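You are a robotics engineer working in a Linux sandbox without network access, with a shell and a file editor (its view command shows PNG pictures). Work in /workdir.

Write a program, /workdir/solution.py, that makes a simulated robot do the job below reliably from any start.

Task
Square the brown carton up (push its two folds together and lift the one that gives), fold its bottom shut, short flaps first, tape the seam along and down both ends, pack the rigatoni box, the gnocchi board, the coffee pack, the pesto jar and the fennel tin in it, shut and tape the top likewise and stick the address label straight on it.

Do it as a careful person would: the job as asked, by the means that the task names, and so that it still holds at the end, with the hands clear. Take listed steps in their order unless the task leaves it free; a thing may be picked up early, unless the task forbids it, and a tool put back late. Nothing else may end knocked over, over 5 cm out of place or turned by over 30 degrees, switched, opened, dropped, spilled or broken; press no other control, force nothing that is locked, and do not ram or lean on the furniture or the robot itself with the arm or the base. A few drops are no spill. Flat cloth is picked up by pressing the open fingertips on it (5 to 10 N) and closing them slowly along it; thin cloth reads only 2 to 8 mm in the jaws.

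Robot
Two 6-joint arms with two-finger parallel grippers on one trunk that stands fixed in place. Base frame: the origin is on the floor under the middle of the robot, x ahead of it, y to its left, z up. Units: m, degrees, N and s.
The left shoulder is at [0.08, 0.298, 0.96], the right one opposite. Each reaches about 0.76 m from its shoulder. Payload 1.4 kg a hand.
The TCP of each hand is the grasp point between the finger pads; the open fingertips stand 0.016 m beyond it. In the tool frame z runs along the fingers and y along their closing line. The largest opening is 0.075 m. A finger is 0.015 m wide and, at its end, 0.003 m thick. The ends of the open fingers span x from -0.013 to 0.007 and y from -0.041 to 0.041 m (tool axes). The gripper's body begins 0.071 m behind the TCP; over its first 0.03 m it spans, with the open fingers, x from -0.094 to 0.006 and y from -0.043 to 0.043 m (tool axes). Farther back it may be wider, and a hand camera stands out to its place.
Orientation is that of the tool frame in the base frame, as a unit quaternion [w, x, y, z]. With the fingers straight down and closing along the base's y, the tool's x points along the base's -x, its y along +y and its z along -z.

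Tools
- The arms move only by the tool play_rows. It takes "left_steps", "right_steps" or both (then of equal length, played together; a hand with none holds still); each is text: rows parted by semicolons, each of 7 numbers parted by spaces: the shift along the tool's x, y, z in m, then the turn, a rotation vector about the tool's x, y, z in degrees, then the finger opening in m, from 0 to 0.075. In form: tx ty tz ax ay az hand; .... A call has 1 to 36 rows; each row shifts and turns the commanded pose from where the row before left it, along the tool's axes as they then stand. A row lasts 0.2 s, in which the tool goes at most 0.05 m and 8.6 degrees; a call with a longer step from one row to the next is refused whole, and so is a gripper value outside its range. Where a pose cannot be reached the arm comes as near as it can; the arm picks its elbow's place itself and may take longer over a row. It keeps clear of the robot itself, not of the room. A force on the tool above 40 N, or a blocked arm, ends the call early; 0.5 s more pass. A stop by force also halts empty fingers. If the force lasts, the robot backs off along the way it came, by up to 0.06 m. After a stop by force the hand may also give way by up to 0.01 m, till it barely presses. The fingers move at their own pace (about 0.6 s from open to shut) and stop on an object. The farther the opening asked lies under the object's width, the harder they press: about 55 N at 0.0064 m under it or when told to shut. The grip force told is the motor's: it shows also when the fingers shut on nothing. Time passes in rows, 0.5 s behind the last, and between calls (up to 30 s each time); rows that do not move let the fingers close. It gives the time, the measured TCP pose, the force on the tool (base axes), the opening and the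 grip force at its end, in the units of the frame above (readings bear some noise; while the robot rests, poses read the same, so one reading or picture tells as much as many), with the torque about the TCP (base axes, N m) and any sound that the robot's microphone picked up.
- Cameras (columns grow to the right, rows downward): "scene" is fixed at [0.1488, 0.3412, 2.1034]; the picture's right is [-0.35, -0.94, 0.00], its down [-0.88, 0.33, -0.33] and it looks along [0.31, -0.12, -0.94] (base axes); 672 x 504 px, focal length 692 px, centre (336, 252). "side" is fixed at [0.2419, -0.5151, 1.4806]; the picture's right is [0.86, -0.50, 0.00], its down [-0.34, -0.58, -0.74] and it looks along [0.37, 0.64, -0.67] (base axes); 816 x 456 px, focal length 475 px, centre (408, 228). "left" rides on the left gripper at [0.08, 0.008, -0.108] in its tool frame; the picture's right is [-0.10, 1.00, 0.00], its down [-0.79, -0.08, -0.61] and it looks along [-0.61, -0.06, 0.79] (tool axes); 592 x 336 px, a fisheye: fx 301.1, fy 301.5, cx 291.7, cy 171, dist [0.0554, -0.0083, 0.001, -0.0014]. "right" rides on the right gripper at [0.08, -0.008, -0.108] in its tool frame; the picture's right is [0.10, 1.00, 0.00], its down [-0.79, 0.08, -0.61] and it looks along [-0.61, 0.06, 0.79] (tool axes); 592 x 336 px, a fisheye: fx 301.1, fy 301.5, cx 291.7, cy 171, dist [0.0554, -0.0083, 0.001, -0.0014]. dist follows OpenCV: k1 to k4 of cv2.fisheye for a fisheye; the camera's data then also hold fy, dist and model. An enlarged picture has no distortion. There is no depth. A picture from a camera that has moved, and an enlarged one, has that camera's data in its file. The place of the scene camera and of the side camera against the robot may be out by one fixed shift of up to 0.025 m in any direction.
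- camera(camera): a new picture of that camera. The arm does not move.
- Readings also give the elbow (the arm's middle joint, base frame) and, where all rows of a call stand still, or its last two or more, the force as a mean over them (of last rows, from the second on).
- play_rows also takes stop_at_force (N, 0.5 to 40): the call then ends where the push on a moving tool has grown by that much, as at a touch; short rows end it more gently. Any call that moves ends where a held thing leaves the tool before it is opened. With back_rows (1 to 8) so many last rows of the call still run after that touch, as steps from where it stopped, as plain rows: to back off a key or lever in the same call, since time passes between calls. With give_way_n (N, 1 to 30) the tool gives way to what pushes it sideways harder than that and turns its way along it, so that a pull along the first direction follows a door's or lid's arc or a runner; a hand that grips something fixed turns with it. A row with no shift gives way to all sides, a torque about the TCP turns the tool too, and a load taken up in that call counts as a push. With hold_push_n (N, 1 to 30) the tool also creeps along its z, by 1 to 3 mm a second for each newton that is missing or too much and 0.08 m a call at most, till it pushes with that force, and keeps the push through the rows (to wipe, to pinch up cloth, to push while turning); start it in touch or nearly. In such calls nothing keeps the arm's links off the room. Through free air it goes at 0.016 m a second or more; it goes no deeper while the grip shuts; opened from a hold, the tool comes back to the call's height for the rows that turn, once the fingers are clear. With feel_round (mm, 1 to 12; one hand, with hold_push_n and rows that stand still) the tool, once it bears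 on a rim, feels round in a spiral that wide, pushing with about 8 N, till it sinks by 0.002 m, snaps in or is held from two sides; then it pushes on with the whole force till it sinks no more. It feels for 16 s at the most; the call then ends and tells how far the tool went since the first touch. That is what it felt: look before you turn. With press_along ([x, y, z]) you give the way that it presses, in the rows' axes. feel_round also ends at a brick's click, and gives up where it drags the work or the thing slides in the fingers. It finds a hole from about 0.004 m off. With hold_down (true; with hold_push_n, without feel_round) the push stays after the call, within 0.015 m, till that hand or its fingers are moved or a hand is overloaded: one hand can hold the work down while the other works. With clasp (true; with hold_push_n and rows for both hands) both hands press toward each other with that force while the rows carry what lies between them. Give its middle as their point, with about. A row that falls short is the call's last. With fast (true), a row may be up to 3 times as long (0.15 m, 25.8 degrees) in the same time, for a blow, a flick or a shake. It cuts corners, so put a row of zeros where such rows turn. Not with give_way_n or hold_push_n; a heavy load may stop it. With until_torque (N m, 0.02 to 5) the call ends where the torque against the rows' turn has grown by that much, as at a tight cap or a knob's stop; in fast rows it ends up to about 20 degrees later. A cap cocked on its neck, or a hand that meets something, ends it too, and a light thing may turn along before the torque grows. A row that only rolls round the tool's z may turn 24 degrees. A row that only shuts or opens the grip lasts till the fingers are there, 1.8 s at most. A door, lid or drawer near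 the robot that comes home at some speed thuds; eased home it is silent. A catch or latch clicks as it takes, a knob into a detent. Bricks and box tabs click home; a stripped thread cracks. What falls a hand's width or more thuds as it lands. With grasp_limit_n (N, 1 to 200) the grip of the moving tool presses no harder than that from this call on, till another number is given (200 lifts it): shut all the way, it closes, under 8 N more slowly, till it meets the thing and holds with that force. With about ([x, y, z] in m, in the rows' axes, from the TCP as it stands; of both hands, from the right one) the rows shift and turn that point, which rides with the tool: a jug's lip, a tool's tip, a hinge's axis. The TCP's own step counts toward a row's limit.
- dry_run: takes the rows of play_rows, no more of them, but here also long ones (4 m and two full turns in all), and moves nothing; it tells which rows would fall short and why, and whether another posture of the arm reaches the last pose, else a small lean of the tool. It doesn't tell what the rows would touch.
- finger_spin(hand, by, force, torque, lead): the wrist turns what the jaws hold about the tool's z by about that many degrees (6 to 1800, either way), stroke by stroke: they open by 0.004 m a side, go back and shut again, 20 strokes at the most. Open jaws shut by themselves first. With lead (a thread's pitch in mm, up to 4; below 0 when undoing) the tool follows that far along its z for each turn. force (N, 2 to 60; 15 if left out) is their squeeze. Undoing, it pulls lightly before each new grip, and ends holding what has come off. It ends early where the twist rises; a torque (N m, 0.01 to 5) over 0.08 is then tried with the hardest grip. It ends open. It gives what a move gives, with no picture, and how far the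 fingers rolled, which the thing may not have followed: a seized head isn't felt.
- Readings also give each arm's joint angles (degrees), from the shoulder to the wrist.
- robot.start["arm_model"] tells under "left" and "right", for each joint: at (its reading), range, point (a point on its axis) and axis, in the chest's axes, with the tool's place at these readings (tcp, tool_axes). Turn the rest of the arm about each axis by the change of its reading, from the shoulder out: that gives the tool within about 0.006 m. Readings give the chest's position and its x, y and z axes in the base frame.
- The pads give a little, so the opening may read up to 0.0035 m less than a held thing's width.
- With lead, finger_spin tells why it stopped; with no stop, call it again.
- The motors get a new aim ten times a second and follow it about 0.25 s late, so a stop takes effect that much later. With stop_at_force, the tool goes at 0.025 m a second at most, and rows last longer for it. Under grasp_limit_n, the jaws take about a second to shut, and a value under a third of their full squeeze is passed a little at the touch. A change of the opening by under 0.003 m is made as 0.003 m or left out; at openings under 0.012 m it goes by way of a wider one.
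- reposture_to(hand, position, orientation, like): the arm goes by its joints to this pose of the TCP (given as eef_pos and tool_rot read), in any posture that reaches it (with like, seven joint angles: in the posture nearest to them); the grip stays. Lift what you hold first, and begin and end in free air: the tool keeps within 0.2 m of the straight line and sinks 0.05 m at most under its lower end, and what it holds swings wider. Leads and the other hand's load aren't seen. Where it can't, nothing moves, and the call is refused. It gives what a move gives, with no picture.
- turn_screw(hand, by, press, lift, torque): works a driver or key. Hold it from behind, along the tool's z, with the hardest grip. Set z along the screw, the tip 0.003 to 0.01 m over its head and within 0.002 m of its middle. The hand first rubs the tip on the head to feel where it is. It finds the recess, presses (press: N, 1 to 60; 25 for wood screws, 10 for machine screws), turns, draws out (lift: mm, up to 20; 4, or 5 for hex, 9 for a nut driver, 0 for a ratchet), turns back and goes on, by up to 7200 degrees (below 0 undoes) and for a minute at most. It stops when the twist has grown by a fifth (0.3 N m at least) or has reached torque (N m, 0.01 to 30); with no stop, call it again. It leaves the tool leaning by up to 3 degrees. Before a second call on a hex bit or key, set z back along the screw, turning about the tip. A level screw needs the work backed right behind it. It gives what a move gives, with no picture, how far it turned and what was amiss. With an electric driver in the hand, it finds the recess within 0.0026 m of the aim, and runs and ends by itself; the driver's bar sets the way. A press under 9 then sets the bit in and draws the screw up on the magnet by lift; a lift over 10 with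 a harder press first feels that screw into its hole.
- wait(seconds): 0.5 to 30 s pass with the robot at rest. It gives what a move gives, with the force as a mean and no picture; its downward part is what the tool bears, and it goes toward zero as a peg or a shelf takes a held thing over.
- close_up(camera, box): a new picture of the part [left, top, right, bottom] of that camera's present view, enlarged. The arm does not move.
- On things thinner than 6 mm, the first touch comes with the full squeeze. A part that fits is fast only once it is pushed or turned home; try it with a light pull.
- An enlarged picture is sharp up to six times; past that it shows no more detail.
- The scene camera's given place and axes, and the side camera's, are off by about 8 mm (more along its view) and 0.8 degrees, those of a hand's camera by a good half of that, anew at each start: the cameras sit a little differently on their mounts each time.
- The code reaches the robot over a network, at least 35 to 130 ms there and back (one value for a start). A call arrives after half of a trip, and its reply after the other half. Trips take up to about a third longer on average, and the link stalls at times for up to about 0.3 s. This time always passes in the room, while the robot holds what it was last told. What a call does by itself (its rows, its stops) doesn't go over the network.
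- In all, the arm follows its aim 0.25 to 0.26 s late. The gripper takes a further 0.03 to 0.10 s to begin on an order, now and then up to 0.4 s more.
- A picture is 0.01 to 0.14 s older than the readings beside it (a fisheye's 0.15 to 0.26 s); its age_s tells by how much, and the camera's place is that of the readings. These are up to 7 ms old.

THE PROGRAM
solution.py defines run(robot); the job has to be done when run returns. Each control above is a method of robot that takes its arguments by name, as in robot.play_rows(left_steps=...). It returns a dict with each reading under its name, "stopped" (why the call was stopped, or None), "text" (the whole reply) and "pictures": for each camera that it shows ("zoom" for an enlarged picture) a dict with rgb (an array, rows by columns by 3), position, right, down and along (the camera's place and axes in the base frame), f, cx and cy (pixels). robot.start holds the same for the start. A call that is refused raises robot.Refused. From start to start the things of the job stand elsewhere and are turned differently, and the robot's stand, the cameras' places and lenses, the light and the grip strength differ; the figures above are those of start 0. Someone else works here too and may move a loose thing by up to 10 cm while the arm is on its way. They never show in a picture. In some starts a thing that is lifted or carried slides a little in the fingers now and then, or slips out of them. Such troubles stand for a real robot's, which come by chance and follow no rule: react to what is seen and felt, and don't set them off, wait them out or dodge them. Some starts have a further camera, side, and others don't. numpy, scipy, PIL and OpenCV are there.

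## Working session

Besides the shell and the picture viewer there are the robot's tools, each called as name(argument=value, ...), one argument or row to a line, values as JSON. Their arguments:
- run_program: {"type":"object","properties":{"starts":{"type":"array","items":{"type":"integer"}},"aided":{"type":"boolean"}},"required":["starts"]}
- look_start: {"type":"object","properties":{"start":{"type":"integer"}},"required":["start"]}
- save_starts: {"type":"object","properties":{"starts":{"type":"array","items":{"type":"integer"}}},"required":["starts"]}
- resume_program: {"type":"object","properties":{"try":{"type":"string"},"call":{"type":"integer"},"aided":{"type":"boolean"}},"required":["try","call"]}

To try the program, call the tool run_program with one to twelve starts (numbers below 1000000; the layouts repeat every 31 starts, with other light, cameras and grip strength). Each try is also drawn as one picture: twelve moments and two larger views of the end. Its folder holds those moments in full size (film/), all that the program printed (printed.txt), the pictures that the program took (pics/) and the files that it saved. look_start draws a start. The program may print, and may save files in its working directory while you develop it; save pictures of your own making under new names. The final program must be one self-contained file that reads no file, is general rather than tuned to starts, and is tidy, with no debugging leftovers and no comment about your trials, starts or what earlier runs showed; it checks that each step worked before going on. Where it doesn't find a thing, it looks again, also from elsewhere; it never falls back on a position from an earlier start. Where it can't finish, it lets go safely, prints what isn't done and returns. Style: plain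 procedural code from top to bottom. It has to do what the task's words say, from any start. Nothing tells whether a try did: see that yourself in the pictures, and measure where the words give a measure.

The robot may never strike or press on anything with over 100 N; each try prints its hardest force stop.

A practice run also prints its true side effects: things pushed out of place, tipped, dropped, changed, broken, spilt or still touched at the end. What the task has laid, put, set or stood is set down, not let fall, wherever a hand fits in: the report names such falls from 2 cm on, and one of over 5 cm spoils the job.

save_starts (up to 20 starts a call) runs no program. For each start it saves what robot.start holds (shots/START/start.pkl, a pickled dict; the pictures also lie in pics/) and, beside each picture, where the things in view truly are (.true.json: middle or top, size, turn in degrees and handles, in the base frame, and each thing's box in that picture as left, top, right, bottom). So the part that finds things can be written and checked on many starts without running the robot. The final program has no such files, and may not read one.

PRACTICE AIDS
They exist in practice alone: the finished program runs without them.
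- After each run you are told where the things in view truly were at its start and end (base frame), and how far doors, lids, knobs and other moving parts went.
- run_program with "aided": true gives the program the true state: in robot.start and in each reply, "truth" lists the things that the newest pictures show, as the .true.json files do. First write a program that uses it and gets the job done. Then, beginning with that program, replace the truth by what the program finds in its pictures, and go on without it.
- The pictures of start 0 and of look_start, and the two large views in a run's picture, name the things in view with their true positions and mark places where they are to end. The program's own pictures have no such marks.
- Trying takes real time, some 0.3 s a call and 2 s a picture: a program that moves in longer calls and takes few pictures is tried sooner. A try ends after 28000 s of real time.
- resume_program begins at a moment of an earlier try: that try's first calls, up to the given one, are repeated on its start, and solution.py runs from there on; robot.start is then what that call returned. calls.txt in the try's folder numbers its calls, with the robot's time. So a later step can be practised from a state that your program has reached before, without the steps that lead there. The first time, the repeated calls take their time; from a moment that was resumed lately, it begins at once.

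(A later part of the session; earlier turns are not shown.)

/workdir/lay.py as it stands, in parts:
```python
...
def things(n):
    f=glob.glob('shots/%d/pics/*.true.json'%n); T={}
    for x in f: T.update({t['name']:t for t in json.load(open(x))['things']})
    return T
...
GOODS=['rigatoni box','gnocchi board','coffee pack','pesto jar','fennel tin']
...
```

```bash
cd /workdir && ls && cat kin.py mot.py
```

```text
build.py
cal.pkl
cal.py
col.py
dev.py
e1.py
e10.py
e11.py
e12.py
e13.py
e14.py
e15.py
e16.py
e17.py
e18.py
e19.py
e2.py
e20.py
e21.py
e22.py
e3.py
e4.py
e5.py
e6.py
e7.py
e8.py
e8b.py
e8c.py
e9.py
gen.py
kin.py
lay.py
mont.py
mot.py
parts.txt
pics
runs
sh.sh
shots
solution.py
start0
t.py
tab.py
util.py
v
x.py
from collections import namedtuple

import numpy as np
from scipy.spatial.transform import Rotation as Rot

TABLE = 0.74
SIDE = {"left": 1.0, "right": -1.0}
LIMITS = np.array([[-148, 173], [-88, 118], [2, 175], [-88, 88], [2, 178], [-118, 118]], float)
DOWN = np.diag([-1.0, 1.0, -1.0])
WRIST_TO_TCP = np.array([0.044, 0.0, 0.1664])
X, Y, Z = np.eye(3)


def vec(*a):
    return np.array(a, float)


def unit(v):
    v = np.asarray(v, float)
    return v / (np.linalg.norm(v) + 1e-12)


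def rx(a):
    c, s = np.cos(np.radians(a)), np.sin(np.radians(a))
    return np.array([[1, 0, 0], [0, c, -s], [0, s, c]])


def ry(a):
    c, s = np.cos(np.radians(a)), np.sin(np.radians(a))
    return np.array([[c, 0, s], [0, 1, 0], [-s, 0, c]])


def rz(a):
    c, s = np.cos(np.radians(a)), np.sin(np.radians(a))
    return np.array([[c, -s, 0], [s, c, 0], [0, 0, 1]])


def turn(v):
    return Rot.from_rotvec(np.radians(v)).as_matrix()


def turn_of(R):
    return np.degrees(Rot.from_matrix(R).as_rotvec())


def wrap(a):
    return (a + 180.0) % 360.0 - 180.0


def arm_points(hand, q):
    """Shoulder, elbow, wrist pitch joint, wrist middle, TCP and tool axes for six joint angles."""
    s = SIDE[hand]
    A = rz(-s * q[0])
    shoulder = vec(0.06, 0.3 * s, 0.96) + A @ vec(0.02, 0, 0)
    elbow = shoulder + A @ ry(q[1]) @ vec(0, 0, 0.264)
    pitch = elbow + A @ ry(q[1] + q[2]) @ vec(-0.06, 0, 0.245)
    wrist = pitch + A @ ry(q[1] + q[2] + q[3]) @ vec(0, 0, 0.074)
    R = A @ ry(q[1] + q[2] + q[3] - 180) @ rx(s * (q[4] - 90)) @ DOWN @ rz(-s * q[5])
    return shoulder, elbow, pitch, wrist, wrist + R @ WRIST_TO_TCP, R


def solve_arm(hand, p, R):
    """Joint angles for a TCP pose and the smallest margin to a limit in degrees (below 0: out of reach)."""
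    s = SIDE[hand]
    w = p - R @ WRIST_TO_TCP - vec(0.06, 0.3 * s, 0.96)
    az = np.degrees(np.arctan2(w[1], w[0]))
    M = rz(-az) @ R
    z = M[:, 2]
    yaw = np.degrees(np.arcsin(np.clip(z[1], -1, 1)))
    phi = wrap(np.degrees(np.arctan2(-z[0], -z[2])) + 45) - 45
    N = (ry(phi) @ rx(yaw) @ DOWN).T @ M
    roll = np.degrees(np.arctan2(N[1, 0], N[0, 0]))
    r = np.hypot(w[0], w[1]) - 0.02 + 0.074 * np.sin(np.radians(phi))
    h = w[2] + 0.074 * np.cos(np.radians(phi))
    a, b, d = 0.264, 0.25224, np.hypot(r, h)
    c = (d * d - a * a - b * b) / (2 * a * b)
    bend = np.arccos(np.clip(c, -1, 1))
    q2 = np.degrees(np.arctan2(r, h) - np.arctan2(b * np.sin(bend), a + b * np.cos(bend)))
    q3 = np.degrees(bend) + 13.76
    q = vec(-s * az, q2, q3, phi + 180 - q2 - q3, 90 + s * yaw, -s * roll)
    margin = min((q - LIMITS[:, 0]).min(), (LIMITS[:, 1] - q).min(), (a + b - d) * 1000)
    return q, margin


STIFFNESS = vec(380, 430, 230, 23, 13, 11)
TIP = vec(-0.003, 0.0, 0.016)
ZERO = np.zeros(3)
Way = namedtuple("Way", "p R grip push", defaults=(None, ZERO))


class State:
    """What the program knows: the robot, its last reply and the commanded poses."""


S = State()


def read_pose(hand):
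    w = S.last[hand + "_tool_rot"]
    return vec(*S.last[hand + "_eef_pos"]), Rot.from_quat([w[1], w[2], w[3], w[0]]).as_matrix()


def offset_pose(hand, p, R, offsets):
    """The pose that the tool has when the joints stand so many degrees further."""
    q = solve_arm(hand, p, R)[0]
    p0, R0 = arm_points(hand, q)[4:]
    p1, R1 = arm_points(hand, q + offsets)[4:]
    return p + p1 - p0, R1 @ R0.T @ R


def pose(hand):
    return offset_pose(hand, *read_pose(hand), S.offsets[hand])


def tip_at(hand):
    p, R = pose(hand)
    return p + R @ TIP


def force(hand):
    return vec(*S.last.get(hand + "_mean force", S.last[hand + "_ft_force"]))


def width(hand):
    return S.last[hand + "_grip_width"]


def call(tool, **args):
    reply = getattr(S.robot, tool)(**args)
    if "left_eef_pos" in reply:
        S.last = reply
    return reply


def begin(robot):
    S.robot, S.last = robot, robot.start
    S.offsets = {h: np.zeros(6) for h in SIDE}
    S.load = {h: (0.0, ZERO) for h in SIDE}
    S.point = {h: TIP for h in SIDE}
    S.sent = {h: read_pose(h) for h in SIDE}
    S.cmd = {h: Way(*pose(h), 0.075) for h in SIDE}


def tool(azimuth, tilt=0.0, roll=0.0):
    """Tool axes: fingers down, leant by tilt so that they point along the azimuth, rolled about themselves."""
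    return rz(azimuth) @ ry(-tilt) @ DOWN @ rz(roll)


def tip(p, R, grip=None, push=ZERO):
    """The waypoint that puts the middle between the fingertips at p."""
    return Way(p - R @ TIP, R, grip, push)


def blend(a, b, t):
    return Way(a.p + t * (b.p - a.p), a.R @ turn(t * turn_of(a.R.T @ b.R)), b.grip, a.push + t * (b.push - a.push))


def command(hand, way):
    """The pose to ask for, so that the soft joints come to rest at the waypoint under its push and the load."""
    bend = np.zeros(6)
    weight, centre = S.load[hand]
    if weight or way.push.any():
        q = solve_arm(hand, way.p, way.R)[0]
        near = [arm_points(hand, q + d)[4:] for d in np.vstack([np.zeros(6), 0.1 * np.eye(6)])]
        work = np.array([(p + R @ S.point[hand]) @ way.push + (p + R @ centre)[2] * weight for p, R in near])
        bend = np.degrees((work[1:] - work[0]) / np.radians(0.1) / STIFFNESS)
    return offset_pose(hand, way.p, way.R, bend - S.offsets[hand])


def play(paths, step=0.03, swing=7.0, rest=0, **options):
    """Takes each hand through its list of waypoints; the lists run in step. Tells whether it got through."""
    rows = {h: [] for h in paths}
    at = {h: S.cmd[h] for h in paths}
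    sent = {h: S.sent[h] for h in paths}
    for k in range(max(len(w) for w in paths.values())):
        goal, n = {}, 1
        for h, ways in paths.items():
            g = Way(*ways[min(k, len(ways) - 1)])
            goal[h] = g._replace(grip=at[h].grip) if g.grip is None else g
            (p0, R0), sent[h] = sent[h], command(h, g)
            n = max(n, np.linalg.norm(sent[h][0] - p0) / step, np.linalg.norm(turn_of(R0.T @ sent[h][1])) / swing)
        n = int(np.ceil(n - 1e-6))
        for h in paths:
            rows[h] += [blend(at[h], goal[h], (i + 1) / n) for i in range(n)]
        at = goal
    for h in rows:
        rows[h] += [rows[h][-1]] * rest
    for k in range(0, len(rows[h]), 36):
        for h in rows:
            text = []
            for way in rows[h][k:k + 36]:
                (p0, R0), (p1, R1) = S.sent[h], command(h, way)
                shift, spin = R0.T @ (p1 - p0), turn_of(R0.T @ R1)
                part = 1 / max(1.0, np.linalg.norm(shift) / 0.049, np.linalg.norm(spin) / 8.5)
                text.append("%.5f %.5f %.5f %.3f %.3f %.3f %.4f" % (*(part * shift), *(part * spin), way.grip))
                S.sent[h], S.cmd[h] = (p0 + R0 @ (part * shift), R0 @ turn(part * spin)), way
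            options[h + "_steps"] = ";".join(text)
        reply = call("play_rows", **options)
        if reply["stopped"] or "out of reach" in reply["text"]:
            for h in rows:
                S.sent[h], S.cmd[h] = read_pose(h), Way(*pose(h), S.cmd[h].grip)
            return False
    return True


def contact(hand, way=None):
    """Where the hand's working point is, or would be at a waypoint."""
    p, R = pose(hand) if way is None else way[:2]
    return p + R @ S.point[hand]


def effort(hand):
    """The force that the working point exerts, judged by how far it lags behind its waypoint."""
    way = S.cmd[hand]
    q = solve_arm(hand, way.p, way.R)[0]
    near = np.array([contact(hand, arm_points(hand, q + d)[4:]) for d in np.vstack([np.zeros(6), 0.1 * np.eye(6)])])
    lever = (near[1:] - near[0]) / np.radians(0.1)
    softness = lever.T @ (lever / STIFFNESS[:, None]) + 0.0006 * np.eye(3)
    return way.push + np.linalg.solve(softness, contact(hand, way) - contact(hand))


def guide(paths, most=15.0, **options):
    """Like play, but makes up for what holds the hands back. Along its push a hand follows the surface."""
    for k in range(max(len(w) for w in paths.values())):
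        goals = {}
        for h, ways in paths.items():
            way = ways[min(k, len(ways) - 1)]
            into = unit(way.push)
            drag = effort(h) - into * (into @ effort(h))
            drag *= min(1.0, most / (np.linalg.norm(drag) + 1e-9))
            depth = np.clip(into @ (contact(h) - contact(h, way)), -0.008, 0.008)
            goals[h] = [way._replace(p=way.p + depth * into, push=way.push + drag)]
        if not play(goals, **options):
            return False
    return True


def move(hand, p=None, R=None, grip=None, push=ZERO, **options):
    now = S.cmd[hand]
    return play({hand: [Way(now.p if p is None else p, now.R if R is None else R, grip, push)]}, **options)


def swing_path(hand, start, goal, n=6):
    """Waypoints along which all joints turn evenly, and the TCP goes straight."""
    q0, q1 = solve_arm(hand, *start[:2])[0], solve_arm(hand, *goal[:2])[0]
    goal = Way(*goal)
    return [Way(*arm_points(hand, q0 + (q1 - q0) * k / n)[4:], goal.grip) for k in range(1, n)] + [goal]


def project(pic, P):
    c = (np.asarray(P, float) - pic["position"]) @ np.array([pic["right"], pic["down"], pic["along"]]).T
    if pic.get("model") == "fisheye":
        r = np.hypot(c[..., 0], c[..., 1]) + 1e-9
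        t = np.arctan2(r, c[..., 2])
        k = t * (1 + sum(d * t ** (2 * i + 2) for i, d in enumerate(pic["dist"]))) / r
    else:
        k = 1 / c[..., 2]
    return np.stack([pic["cx"] + pic["f"] * k * c[..., 0], pic["cy"] + pic.get("fy", pic["f"]) * k * c[..., 1]], -1)
```

```bash
cd /workdir && cat dev.py x.py build.py sh.sh col.py
```

```text
import time, pickle, base64, zlib
from PIL import Image
np.set_printoptions(precision=4, suppress=True, linewidth=200)
NC=[0]
def log(*a):
    with open('log.txt','a') as f: print(*a,file=f)
_call=call
def call(tool,**args):
    t=time.time()
    r=_call(tool,**args); NC[0]+=1
    with open('trace.txt','a') as f:
        s='%d %s t=%s real=%.1f '%(NC[0],tool,S.last['time_s'],time.time()-t)+str({k:v for k,v in args.items() if not k.endswith('_steps')})
        for h in SIDE:
            if h+'_steps' in args:
                p,R=pose(h); s+='\n    %s cmd %s err %s rot %s ff %s F %s w %.4f q %s'%(h[0],contact(h,S.cmd[h]).round(3),((contact(h)-contact(h,S.cmd[h]))*1000).round(0),turn_of(R@S.cmd[h][1].T).round(0),S.cmd[h].push.round(0),force(h).round(0),width(h),S.last[h+'_joint angles'])
        extra=[l for l in r['text'].split('\n') if not l.startswith(('left_','right_','chest','time_s','right joints allow','left joints allow','stops so far'))]
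        if tool not in('camera','close_up') and (extra or r['stopped']): s+='\n    !! %s %s'%(r['stopped'],extra)
        print(s,file=f)
    if 'truth' in r: TRUTH.update({t['name']:t for t in r['truth']})
    return r
def plain(v):
    if isinstance(v,tuple) and hasattr(v,'_fields'): return ('NT',type(v).__name__,tuple(v))
    if isinstance(v,dict): return {k:plain(x) for k,x in v.items()}
    return v
def unplain(v):
    if isinstance(v,tuple) and len(v)==3 and isinstance(v[0],str) and v[0]=='NT': return globals()[v[1]](*v[2])
    if isinstance(v,dict): return {k:unplain(x) for k,x in v.items()}
    return v
def snapshot():
    if not PICS0: PICS0.update({k:dict(v,rgb=np.zeros(v['rgb'].shape[:2]+(0,),np.uint8)) for k,v in S.robot.start['pictures'].items() if k in('scene','side')})
    d={k:plain(v) for k,v in S.__dict__.items() if k not in('robot','last')}
    return NC[0],d,PICS0,TRUTH
_play=play
def play(*a,**k):
    r=_play(*a,**k)
    with open('states.pkl','ab') as f: pickle.dump(snapshot(),f)
    return r
TRUTH={}
def save(pic,name):
    Image.fromarray(np.ascontiguousarray(pic['rgb'])).save(name+'.png')
    pickle.dump({k:v for k,v in pic.items() if k!='rgb'},open(name+'.pkl','wb'))
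def shot(name,cam,P=None,half=0.2):
    snapshot(); full=PICS0.get(cam)
    if P is None:
        p=call('camera',camera=cam)['pictures'][cam]
    else:
        if cam in SIDE: full=call('camera',camera=cam)['pictures'][cam]
        u,v=project(full,P); r=half*full['f']/np.linalg.norm(P-full['position']); H,W=full['rgb'].shape[:2]
        p=call('close_up',camera=cam,box=[int(max(0,u-r)),int(max(0,v-r*H/W)),int(min(W,u+r)),int(min(H,v+r*H/W))])['pictures']['zoom']
    save(p,name); return p
PICS0={}
def mark(name):
    pickle.dump(snapshot(),open('mark_%s.pkl'%name,'wb')); log('MARK',name,'call',NC[0],'t',S.last['time_s'])
def restore(robot):
    n,d,p,t=pickle.loads(zlib.decompress(base64.b64decode(RESUME)))
    NC[0]=n; S.__dict__.update(unplain(d)); PICS0.update(p); TRUTH.update(t); S.robot=robot
    S.last=robot.start
    if 'left_eef_pos' not in S.last: call('wait',seconds=0.5)
def angles(tag=''):
    log(tag,' '.join('%s=%.1f'%(''.join(w[0] for w in n.split()[2:]),t['now']) for n,t in sorted(TRUTH.items()) if 'now' in t), {k:TRUTH['brown carton'].get(k) for k in('centre','yaw','tilt')} if 'brown carton' in TRUTH else '')
def cal9():
    S.offsets={'left':vec(-0.2,0.3,0.1,0.35,0.75,-1.2),'right':vec(0,0.4,0.0,0.4,0.7,-1.2)}
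_command=command
def command(hand,way):
    p,R=_command(hand,way); q,m=solve_arm(hand,p,R)
    if m<1.5 and WARNED.get(hand)!=NC[0]: WARNED[hand]=NC[0]; log('LIMIT',hand,'before call',NC[0]+1,p,q.round(0),round(m,1))
    return p,R
WARNED={}
def look(n,c=vec(0.41,-0.05,0.88),half=0.40):
    shot(n,'side',c,half); angles(n)
def sin(a): return np.sin(np.radians(a))
def cos(a): return np.cos(np.radians(a))
def ramp(a,xs,ys): return float(np.interp(a,xs,ys))
def hands(c,pitch,F,half,f=0,be=30):
    return {h:tip(c+F@vec(0,s*half,0),F@ry(-pitch)@rx(-s*be)@DOWN,0,-s*f*F@Y) for h,s in SIDE.items()}
def both(seq): return {h:[w[h] for w in seq] for h in SIDE}
I=np.eye(3)
def gun():
    g=TRUTH.get('red tape gun',{}); log('gun',{k:g.get(k) for k in('centre','yaw','tilt')},'w',width('right'),'F',force('right'),'M',S.last['right_moment'],'FL',force('left'),[k for k in TRUTH if 'tape' in k])
GP=vec(-0.2,0.036,-0.003); GR=tool(180,-20)
Gt=GR.T; Ot=-GR.T@GP
def at(o,az,al,push=ZERO,lean=0):
    m=rz(az)@X; f=-(cos(al)*m+sin(al)*Z); u=rz(az)@Y
    Rg=turn(lean*m)@np.array([f,np.cross(u,f),u]).T; Rt=Rg@Gt.T
    return Way(o-Rt@Ot,Rt,None,push)
def roller():
    p,Rt=pose('right'); return p+Rt@Ot
def box(z=0.9365):
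    t=TRUTH['brown carton']; th=TRUTH['brown carton right wall']['now']; F=rz(t['yaw']+90)
    return vec(*t['centre'][:2],z)+F@vec(0.0865,0,0),F
def anchor(hand,way):
    p,R=command(hand,way); q=Rot.from_matrix(R).as_quat()
    r=call('reposture_to',hand=hand,position=[float(v) for v in p],orientation=[float(q[3]),float(q[0]),float(q[1]),float(q[2])])
    S.sent[hand],S.cmd[hand]=(p,R),way._replace(grip=S.cmd[hand].grip)
    pp,RR=pose(hand); log('anchor',hand,((pp-way.p)*1000).round(1),turn_of(RR@way.R.T).round(1),S.last['time_s'],r['text'][-300:] if r['stopped'] else '')
import sys,base64,zlib,pickle,os,glob
# usage: build.py exp.py [run markname|call]
parts=open('parts.txt').read().split()
s=''.join(open(f).read() for f in parts)+open('dev.py').read()
if len(sys.argv)>2:
    d=glob.glob('runs/%03d_*'%int(sys.argv[2].split('_')[0]))
    d=[x for x in d if '_' not in sys.argv[2] or x.endswith('start'+sys.argv[2].split('_')[1])][0]
    if sys.argv[3].isdigit():
        f=open(d+'/states.pkl','rb'); st=None
        while True:
            try: x=pickle.load(f)
            except EOFError: break
            if x[0]<=int(sys.argv[3]): st=x
        b=pickle.dumps(st)
    else: b=open(d+'/mark_%s.pkl'%sys.argv[3],'rb').read()
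    s+='RESUME=%r\n'%base64.b64encode(zlib.compress(b)).decode(); print('resume',d,'at call',pickle.loads(b)[0])
s+=open('x.py').read()+open(sys.argv[1]).read()
compile(s,'solution.py','exec'); open('solution.py','w').write(s)
#!/bin/bash
# show last run: log, trace (short)
R=$(python3 -c "from util import *;print(last())"); echo $R; date
cat $R/log.txt 2>/dev/null | cut -c1-260
if [ "$1" != "" ]; then grep -v 'close_up\|camera' $R/trace.txt | sed 's/ q \[.*//; s/real=[0-9.]* //; s/{}//' | cut -c1-200 | tail -n $1; fi
from util import *
exec(open('x.py').read())
def unproj(pic,u,v,z):
    d=pic['along']+pic['right']*(u-pic['cx'])/pic['f']+pic['down']*(v-pic['cy'])/pic['f']
    return pic['position']+d*(z-pic['position'][2])/d[2]
def seg(a,b,r,n=None):
    n=n or max(2,int(np.linalg.norm(b-a)/0.025)+2)
    r=np.broadcast_to(r,(2,)); t=np.linspace(0,1,n)[:,None]
    return np.hstack([a+t*(b-a),r[0]+t*(r[1]-r[0])])
HAND=np.vstack([seg(vec(-0.044,0,-0.166),vec(-0.044,0,-0.10),0.042),seg(vec(-0.075,0,-0.09),vec(-0.015,0,-0.09),0.04),seg(vec(-0.044,0,-0.06),vec(-0.003,0,0.01),(0.04,0.008)),seg(vec(0.0,0,-0.12),vec(0.08,0,-0.108),(0.01,0.02))])
def balls(hand,p,R):
    q,m=solve_arm(hand,p,R); s,e,pi,w,_,_=arm_points(hand,q)
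    H=HAND.copy(); H[:,:3]=p+H[:,:3]@R.T
    return np.vstack([seg(s,e,0.042),seg(e,pi,(0.055,0.04)),seg(pi,w,0.045),H]),m,q
GUN=np.vstack([seg(vec(-0.29,0.036,0),vec(-0.17,0.036,0),0.02),[[-0.106,0.06,0,0.06]],seg(vec(-0.16,0.03,-0.01),vec(-0.01,0.005,0),0.025)])
def gunballs(o,Rg):
    G=GUN.copy(); G[:,:3]=o+G[:,:3]@Rg.T; return G
def gap(A,B): return (np.linalg.norm(A[:,None,:3]-B[None,:,:3],axis=2)-A[:,None,3]-B[None,:,3]).min()
def boxgap(A,c,F,half):
    d=np.abs((A[:,:3]-c)@F)-half
    return (np.linalg.norm(np.maximum(d,0),axis=1)+np.minimum(d.max(1),0)-A[:,3]).min()
def body(A): return min(boxgap(A[6:] if len(A)>40 else A,vec(0,0,0.86),np.eye(3),vec(0.15,0.44,0.033)),gap(A,seg(vec(-0.05,0,0.9),vec(-0.05,0,1.6),0.025)))
def gunR(az,al,lean=0):
    m=rz(az)@X; f=-(cos(al)*m+sin(al)*Z); u=rz(az)@Y
    return turn(lean*m)@np.array([f,np.cross(u,f),u]).T
if __name__=='__main__':
    pic=load('shots/9/pics/000_scene.png')
    for uv in ((233,468),(672,265),(520,480),(650,337)): print(uv,unproj(pic,*uv,0.893))
```

```bash
cd /workdir && for f in e11 e12 e13 e15 e18 e19 e21 e22; do echo "#### $f"; cat $f.py; done; cat util.py lay.py parts.txt
```

```text
#### e11
def look(n,c=vec(0.41,-0.05,0.86)):
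    shot(n,'side',c,0.40); angles(n)
def sin(a): return np.sin(np.radians(a))
def cos(a): return np.cos(np.radians(a))
def ramp(a,xs,ys): return float(np.interp(a,xs,ys))
def square(C):
    def L(a,f):
        shift=ramp(a,[65,95],[0,0.03])
        tl=ramp(a,[60,95],[12,38])
        return tip(C+vec(0,0.127-shift,ramp(a,[50,65],[0.001,0.007])),rx(-tl)@DOWN,0,-f*Y-ramp(a,[40,60],[4,0])*Z*(f>0))
    def Rr(a,f,up=0.006):
        s,c=sin(a),cos(a); shift=ramp(a,[65,95],[0,0.03])
        el=np.degrees(np.arctan2(0.17*s,0.24+0.17*c)); R=ry(-12*min(1,a/60))@rx(ramp(a,[40,100],[-8,-30]))@DOWN
        fold=C+vec(0,-0.12-0.173*c-0.003*s-shift,0.003+0.173*s-0.003*c*(a>60))
        depth=ramp(a,[0,35,90,135],[0.006-up,0.012,0.016,0.026])
        return tip(fold+R@vec(0,-0.003-depth*0.16,depth),R,0,f*(rx(-el)@Y))
    l,r=L(2,0),Rr(2,0,0)
    play({'left':[(l.p+0.01*Y+0.06*Z,l.R,0),(l.p+0.004*Y+0.006*Z,l.R,0)],'right':[(r.p-0.012*Y+0.06*Z,r.R,0),(r.p-0.012*Y,r.R,0)]},step=0.025,rest=1)
    play({'left':[L(2,0.01)]},step=0.006)
    play({'left':[L(2,4),L(2,14),L(2,28)],'right':[Rr(2,5,0),Rr(2,14,0.002),Rr(2,28,0.010)]},step=0.008,rest=1)
    look('a0')
    arc=[(10,22),(20,16),(35,10),(50,8),(60,6),(70,5),(80,5),(90,4),(100,4)]
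    play({'left':[L(a,f) for a,f in arc],'right':[Rr(a,f) for a,f in arc]},step=0.012,rest=1)
    look('a1'); mark('hundred')
    p,R=S.cmd['left'][:2]
    back=lambda k: Way(p-k*R@Z+0.5*k*Y,R)
    play({'left':[back(0.01),back(0.06),back(0.15)],'right':[Rr(104,3),Rr(110,3),Rr(116,3)]},step=0.015)
    look('a2')
    play({'right':[Rr(a,3) for a in (125,130,136,138)]},step=0.015,rest=5)
    look('a3')
    play({'right':[Rr(a,0) for a in range(130,59,-10)]},step=0.025,rest=1)
    look('a4'); mark('free')
def run(robot):
    begin(robot); cal9()
    C=vec(0.41,-0.045,0.74)
    square(C)
#### e12
def run(robot):
    restore(robot)
    c=vec(0.409-0.03,-0.069,0.828)
    play(both([hands(c+0.08*Z,30,I,0.19),hands(c,62,I,0.14)]),rest=1)
    look('b0'); mark('pre')
    play(both([hands(c,62,I,0.123),hands(c,62,I,0.123,7)]),step=0.006,rest=2)
    log('gap',tip_at('left')-tip_at('right'),force('left'),force('right')); look('b1')
    top=vec(0.42,-0.04,0.74+0.1415+0.03)
    play(both([hands(c+0.06*Z,55,I,0.123,7),hands(top+0.045*Z,30,I,0.123,7),hands(top+0.035*Z,-5,I,0.123,7)]),step=0.015,swing=5,rest=2)
    log('gap',tip_at('left')-tip_at('right'),force('left'),force('right')); look('b2'); mark('hang')
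    play(both([hands(top,-5,I,0.123,7)]),step=0.008,rest=2); look('b3')
    play(both([hands(top,-5,I,0.123),hands(top,10,I,0.16)]),step=0.01,rest=2); look('b4'); mark('stand')
#### e13
def run(robot):
    restore(robot)
    F=rz(1); c=vec(0.417,-0.039,0.933)
    def short(a,r=0.05,off=0.0):
        tl=ramp(a,[60,120],[32,20])
        return {h:tip(c+F@vec(0,s*(0.1215-r*sin(a)+(0.007+off)*cos(a)),r*cos(a)+(0.003+off)*sin(a)),F@tool(-90*s,tl),0.06) for h,s in SIDE.items()}
    play(both([short(0,0.05,0.05),short(0,0.05,0.015)]),rest=1); look('a0'); mark('pre')
    for top in (90,120,135,150):
        play(both([short(a) for a in range(0,top+1,15)]),step=0.015,rest=1); look('b%d'%top)
        log(force('left'),force('right'))
        play(both([short(a) for a in range(top,-1,-15)]),step=0.025,rest=1); look('c%d'%top); mark('c%d'%top)
#### e15
def run(robot):
    restore(robot)
    F=rz(4); c=vec(0.422,-0.038,0.933)
    def short(a,r=0.05,off=0.0):
        tl=ramp(a,[60,120,150],[32,20,5])
        return {h:tip(c+F@vec(0,s*(0.1215-r*sin(a)+(0.007+off)*cos(a)),r*cos(a)+(0.003+off)*sin(a)),F@tool(-90*s,tl),0.06) for h,s in SIDE.items()}
    home={h:[S.cmd[h]._replace(p=S.cmd[h].p+vec(-0.1,s*0.25,0.0))] for h,s in SIDE.items()}
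    play(home)
    shot('s0','scene',c,0.16); shot('s1','scene',c+F@vec(0.085,-0.08,0),0.07); shot('s2','side',c+F@vec(0.085,0.08,0),0.07); shot('s3','side',c+F@vec(0.085,-0.1,0.0),0.07)
    play(both([short(0,0.05,0.03)]+[short(a) for a in range(45,146,20)]),step=0.02,rest=1); look('b1')
    call('wait',seconds=20)
    play(both([short(a) for a in range(140,39,-20)]),step=0.025,rest=1); look('c1')
    call('wait',seconds=10); look('c1b')
    for top in (160,175):
        play(both([short(a) for a in range(60,top+1,10)]+[short(top)]),step=0.012,rest=1); look('b%d'%top)
        log(force('left'),force('right'))
        play(both([short(a) for a in range(top,39,-20)]),step=0.025,rest=1); look('c%d'%top); mark('c%d'%top)
#### e18
def run(robot):
    restore(robot); S.point={'left':TIP,'right':TIP}
    c,F=box(); log(c,F[:2,0]); F=rz(3); c=vec(0.422,-0.038,0.9365)
    RL=F@ry(-15)@tool(-90,45); RR=F@ry(-15)@tool(90,45)
    def on(s,a,r,R,off=0.0,f=0,e=0.0,extra=ZERO):
        return tip(c+F@vec(-s*(0.0865-r*sin(a)+(0.006+off)*cos(a)),e,r*cos(a)+0.004*sin(a)),R,0,F@(f*vec(s*cos(a),0,-sin(a))+extra))
    a={'left':on(1,0,0.035,RL,0.02),'right':on(-1,0,0.068,RR,0.02)}
    play(both([{h:w._replace(p=w.p+F@vec(0,SIDE[h]*0.15,0.02+0.04*(h=='left'))) for h,w in a.items()},a]),rest=1)
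    for ks in ((0,15,30),(45,60),(75,90)):
        seq=[]
        for k in ks:
            f=ramp(k,[0,15,45,90],[1,6,8,12])
            seq.append({'left':on(1,0,0.035,RL,0,f*cos(k)),'right':on(-1,k,ramp(k,[30,90],[0.068,0.05]),RR,0,f)})
        play(both(seq),step=0.012,rest=2); look('a%d'%k); log(force('left'),force('right'))
    mark('far')
    play({'left':[on(1,0,0.035,RL,0.015),on(1,0,0.07,RL,0.015)],'right':[on(-1,90,0.05,RR,0,18)]},rest=1); look('b'); log(force('left'),force('right'))
    for ks in ((0,15,30),(45,60),(75,90)):
        seq=[]
        for k in ks:
            f=ramp(k,[0,15,45,90],[1,6,8,12])
            seq.append({'left':on(1,k,ramp(k,[30,90],[0.07,0.05]),RL,0,f,ramp(k,[30,60],[0,0.02])),'right':on(-1,90,0.05,RR,0,18,0,vec(-f*cos(k),0,0))})
        play(both(seq),step=0.012,rest=2); look('b%d'%k); log(force('left'),force('right'))
    mark('down')
    call('wait',seconds=10)
    play(both([{'left':on(1,k,0.055,RL,0,0,0.02),'right':on(-1,k,0.055,RR)} for k in (60,40)]+[{'left':on(1,40,0.13,RL,0.03,0,0.1),'right':on(-1,40,0.13,RR,0.03,0,-0.1)}]),rest=1); look('c')
    mark('long')
#### e19
def run(robot):
    restore(robot); S.point={'left':TIP,'right':TIP}
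    F=rz(-3); c=vec(0.416,-0.033,0.9365); az=87
    anchor('left',S.cmd['left']); anchor('right',S.cmd['right'])
    roll=vec(0.589,-0.493,0.769)+rz(10)@vec(-0.106,0.06,0)
    def G(yaw,toolyaw,up=0,grip=None): return Way(roll+rz(yaw)@(GP-vec(-0.106,0.06,0))+up*Z,rz(toolyaw)@GR,grip)
    def L(e,z,g,f=0): return tip(c+F@vec(0,e,z),F@tool(-90,40),g,-f*Z)
    play({'right':swing_path('right',S.cmd['right'],G(10,25,0.2,0.07))+[G(10,25,0.05),G(10,25)],'left':[L(0.085,0.09,0.07)]},rest=1)
    play({'right':[G(20,28,0,0.05),G(30,30,0,0.035),G(30,30,0,0.0)]},step=0.008,rest=4)
    S.load['right']=(4.5,Ot+Gt@vec(-0.12,0.045,0)); S.point['right']=Ot
    play({'right':[G(30,30,0.05)]},step=0.012)
    play({'right':[G(30,30,0.22)]})
    look('g2',vec(0.4,-0.45,0.9),0.3); gun(); mark('held')
    play({'left':[L(0.085,0.04,0.07),L(0.085,0.02,0.06,10),L(0.085,0.003,0.045,20)]},step=0.01,rest=2); look('h'); log(force('left'))
    o=c+F@vec(0,-0.1215-0.012-0.02,-0.055)
    play({'right':swing_path('right',S.cmd['right'],at(o+F@vec(0,-0.08,0.05),az,100))+[at(o,az,100)]},step=0.02,swing=5,rest=2)
    look('h0'); gun(); shot('h0s','scene',c,0.3); shot('h0z','side',o,0.12); mark('ready')
    def R(e,z,al,pe=0,pz=0): return at(c+F@vec(0,e,z),az,al,F@vec(0,pe,pz))
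    e0=-0.1215-0.012
    play({'right':[R(e0,-0.055,100),R(e0,-0.055,100,6)]},step=0.006,rest=3); shot('t0','side',o,0.12); gun(); angles(); mark('touch')
    play({'right':[R(e0,-0.005,100,6)]},step=0.008,rest=1); shot('t1','side',o,0.12); gun(); angles()
    play({'right':[R(-0.1215-0.012*cos(k),0.012*sin(k),100,6*cos(k),-8*sin(k)) for k in (30,60,90)]+[R(-0.08,0.013,100,0,-8)]},step=0.008,rest=1); shot('t2','side',o,0.15); gun(); angles()
    play({'right':[R(0.0,0.013,100,0,-8)]},step=0.01,rest=1); shot('t3','side',c,0.22); shot('t3s','scene',c,0.3); gun(); angles(); mark('mid')
#### e21
def run(robot):
    restore(robot)
    F=rz(-3); c=vec(0.416,-0.033,0.9365); az=87
    def R(e,z,al,pe=0,pz=0): return at(c+F@vec(0,e,z),az,al,F@vec(0,pe,pz))
    e0=-0.1215-0.006; o=c+F@vec(0,e0,-0.03)
    guide({'right':[R(e0,z,100,8) for z in (-0.05,-0.035,-0.02,-0.01,-0.004)]},step=0.008); shot('t0','side',c+F@vec(0,-0.1,0),0.12)
    w=S.cmd['right']; drag=effort('right')*vec(1,0,1); e1=(F.T@(contact('right')-c))[1]; log(e1,drag)
    play({'right':[R(e1,0.0,100,3)._replace(push=drag+3*Y),R(e1+0.004,0.012,100)._replace(push=drag+1.5*Y),R(e1+0.016,0.014,100)._replace(push=drag*vec(1,0,0)+2*Y)]},step=0.004); shot('t1','side',c+F@vec(0,-0.1,0),0.12)
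    guide({'right':[R(e,0.012,100,0,-8) for e in (e1+0.018,-0.095,-0.08)]},step=0.012); shot('t2','side',c+F@vec(0,-0.1,0),0.15); mark('top')
    for a,b in ((-0.08,-0.065),(-0.05,-0.02)):
        play({'right':[R(a,0.018,100),R(b,0.018,100,2)]},step=0.008)
        guide({'right':[R(e,0.012,100,0,-8) for e in (b,b+0.015)]},step=0.012)
    shot('t3','side',c,0.22); mark('hop')
    for z in (0.03,0.06,0.09,0.12,0.15):
        guide({'right':[R(-0.005,z,100)]},step=0.012)
        if z in (0.06,0.15): shot('u%d'%(z*100),'side',c+0.05*Z,0.25)
#### e22
def run(robot):
    restore(robot); S.point={'left':TIP,'right':TIP}
    c,F=box(); log(c,F[:2,0]); F=rz(5); c=vec(0.422,-0.038,0.9365); TL=57
    def D(lam,z,w,r=0.04,d0=0.02,up=0,f=0):
        n=F@ry(-lam)@X; rad=F@ry(-lam)@Z
        return {h:tip(c+F@vec(0.0865-d0,s*(0.1215-r),z)+up*rad+(w/2+0.0015)*n,F@ry(-lam)@tool(-90*s,TL),w,-f*Z) for h,s in SIDE.items()}
    play(both([D(25,0.09,0.06,-0.03,0.06),D(20,0.085,0.06,-0.04),D(5,0.05,0.05,-0.02)]),rest=1); look('d0')
    play(both([D(5,0.035,0.045,0.02),D(5,0.02,0.045,0.035),D(5,-0.006,0.045,0.04,f=4)]),step=0.01,rest=1); look('d1'); shot('d1l','left'); shot('d1r','right'); mark('in')
    play(both([D(l,-0.006,0.02*cos(l)+0.008,f=4) for l in (5,15,30)]),swing=4,rest=1); look('d2')
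    play(both([D(l,-0.006,0.02*cos(l)+0.008,up=(l-30)*0.0004,f=4) for l in (45,60)]),swing=4,rest=1); look('d3'); shot('d3l','left'); shot('d3s','scene',c,0.3); mark('lean')
    e=D(60,-0.006,0.025,up=0.012)
    play(both([{h:w._replace(p=w.p-0.06*w.R@Z) for h,w in e.items()}]),step=0.012,rest=1); look('d4'); mark('out')
import json,pickle,glob,cv2,sys,os
import numpy as np
from PIL import Image
for _f in open('/workdir/parts.txt').read().split(): exec(open('/workdir/'+_f).read())
np.set_printoptions(precision=4, suppress=True, linewidth=200)
def load(path):
    b=path[:-4]
    d=pickle.load(open(b+'.pkl','rb')) if os.path.exists(b+'.pkl') else json.load(open(b+'.json'))
    d={k:(np.array(v) if isinstance(v,list) else v) for k,v in d.items()}
    d['rgb']=np.array(Image.open(path).convert('RGB')); return d
def rect(pic,o,ex,ey,nx,ny,res,grid=0.01):
    """image whose columns run along ex from o, rows along -ey (ey up)"""
    u,v=np.meshgrid(np.arange(nx),np.arange(ny))
    P=o+u[...,None]*res*ex+(ny-1-v[...,None])*res*ey
    m=project(pic,P).astype(np.float32)
    im=cv2.remap(pic['rgb'],m[...,0],m[...,1],cv2.INTER_LINEAR)
    if grid:
        g=int(round(grid/res))
        for i in range(0,nx,g):
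            for j in range(ny-1,-1,-g): cv2.circle(im,(i,j),2 if (i//g)%5==0 and ((ny-1-j)//g)%5==0 else 1,(0,255,0),-1)
    return im
def wr(path,im): Image.fromarray(np.ascontiguousarray(im)).save(path)
def last(): return sorted(glob.glob('/workdir/runs/*'),key=lambda s:int(os.path.basename(s).split('_')[0]))[-1]
from util import *
def things(n):
    f=glob.glob('shots/%d/pics/*.true.json'%n); T={}
    for x in f: T.update({t['name']:t for t in json.load(open(x))['things']})
    return T
def corners(c,yaw,a0,a1,b0,b1):
    R=rz(yaw)[:2,:2]; return np.array([np.array(c[:2])+R@v for v in [(a0,b0),(a1,b0),(a1,b1),(a0,b1)]])
GOODS=['rigatoni box','gnocchi board','coffee pack','pesto jar','fennel tin']
def draw(n,sc=300):
    T=things(n); W,H=int(1.3*sc),int(0.85*sc); im=np.full((H,W,3),255,np.uint8)
    px=lambda P: np.round(np.stack([(0.6-P[...,1])*sc,(0.95-P[...,0])*sc],-1)).astype(np.int32)
    for x in np.arange(0.2,0.91,0.1): cv2.line(im,tuple(px(vec(x,0.6))),tuple(px(vec(x,-0.7))),(225,225,225))
    for y in np.arange(-0.6,0.61,0.1): cv2.line(im,tuple(px(vec(0.1,y))),tuple(px(vec(0.95,y))),(225,225,225) if abs(y)>0.01 else (150,150,150))
    c=T['brown carton']; cv2.fillPoly(im,[px(corners(c['centre'],c['yaw'],-0.12,0.29,-0.142,0.142))],(210,170,120))
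    for g in GOODS:
        if g not in T: continue
        t=T[g]; s=t['size']; cv2.fillPoly(im,[px(corners(t['centre'],t['yaw'],-s[0]/2,s[0]/2,-s[1]/2,s[1]/2))],(0,130,0))
    for g,col in (('red tape gun',(220,0,0)),('address label',(0,0,0))):
        if g not in T: continue
        t=T[g]; s=t['size']; cv2.polylines(im,[px(corners(t['centre'],t['yaw'],-s[0]/2,s[0]/2,-s[1]/2,s[1]/2))],True,col,2)
    cv2.putText(im,str(n),(5,20),0,0.7,(0,0,255),2)
    return im
if __name__=='__main__':
    ims=[draw(n,240) for n in range(31)]; ims+= [np.zeros_like(ims[0])]*4
    wr('v/m.png',np.vstack([np.hstack(ims[5*i:5*i+5]) for i in range(7)]))
kin.py mot.py
```

View /workdir/start0/pics/000_scene.png

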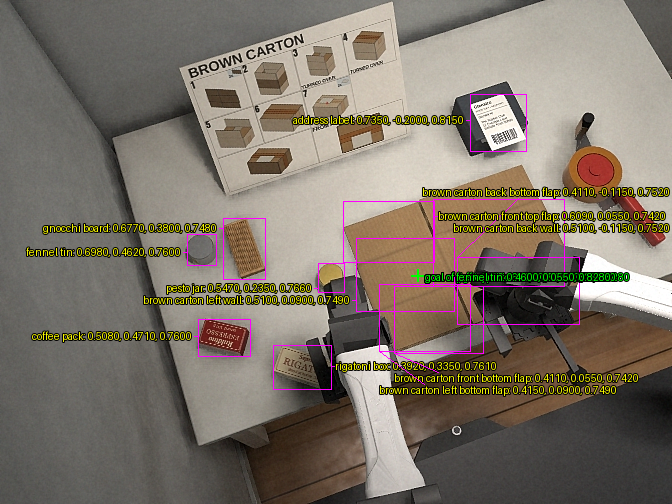

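```bash
cd /workdir && python3 lay.py && python3 - <<'E'
from lay import *
for n in range(31):
    T=things(n); c=T['brown carton']; g=T.get('red tape gun'); l=T.get('address label')
    print(n,np.round(c['centre'][:2],2),round(c['yaw']),'| gun',(np.round(g['centre'][:2],2),g['yaw']) if g else None,'| lab',(np.round(l['centre'][:2],2),round(l['yaw'])) if l else None,'|',' '.join('%s(%.2f,%.2f)'%(k[0],*T[k]['centre'][:2]) for k in GOODS if k in T), len(glob.glob('shots/%d/pics/*side.png'%n)))
E
```

```text
Traceback (most recent call last):
  File "/workdir/lay.py", line 24, in <module>
    ims=[draw(n,240) for n in range(31)]; ims+= [np.zeros_like(ims[0])]*4
         ~~~~^^^^^^^
  File "/workdir/lay.py", line 14, in draw
    c=T['brown carton']; cv2.fillPoly(im,[px(corners(c['centre'],c['yaw'],-0.12,0.29,-0.142,0.142))],(210,170,120))
      ~^^^^^^^^^^^^^^^^
KeyError: 'brown carton'
```

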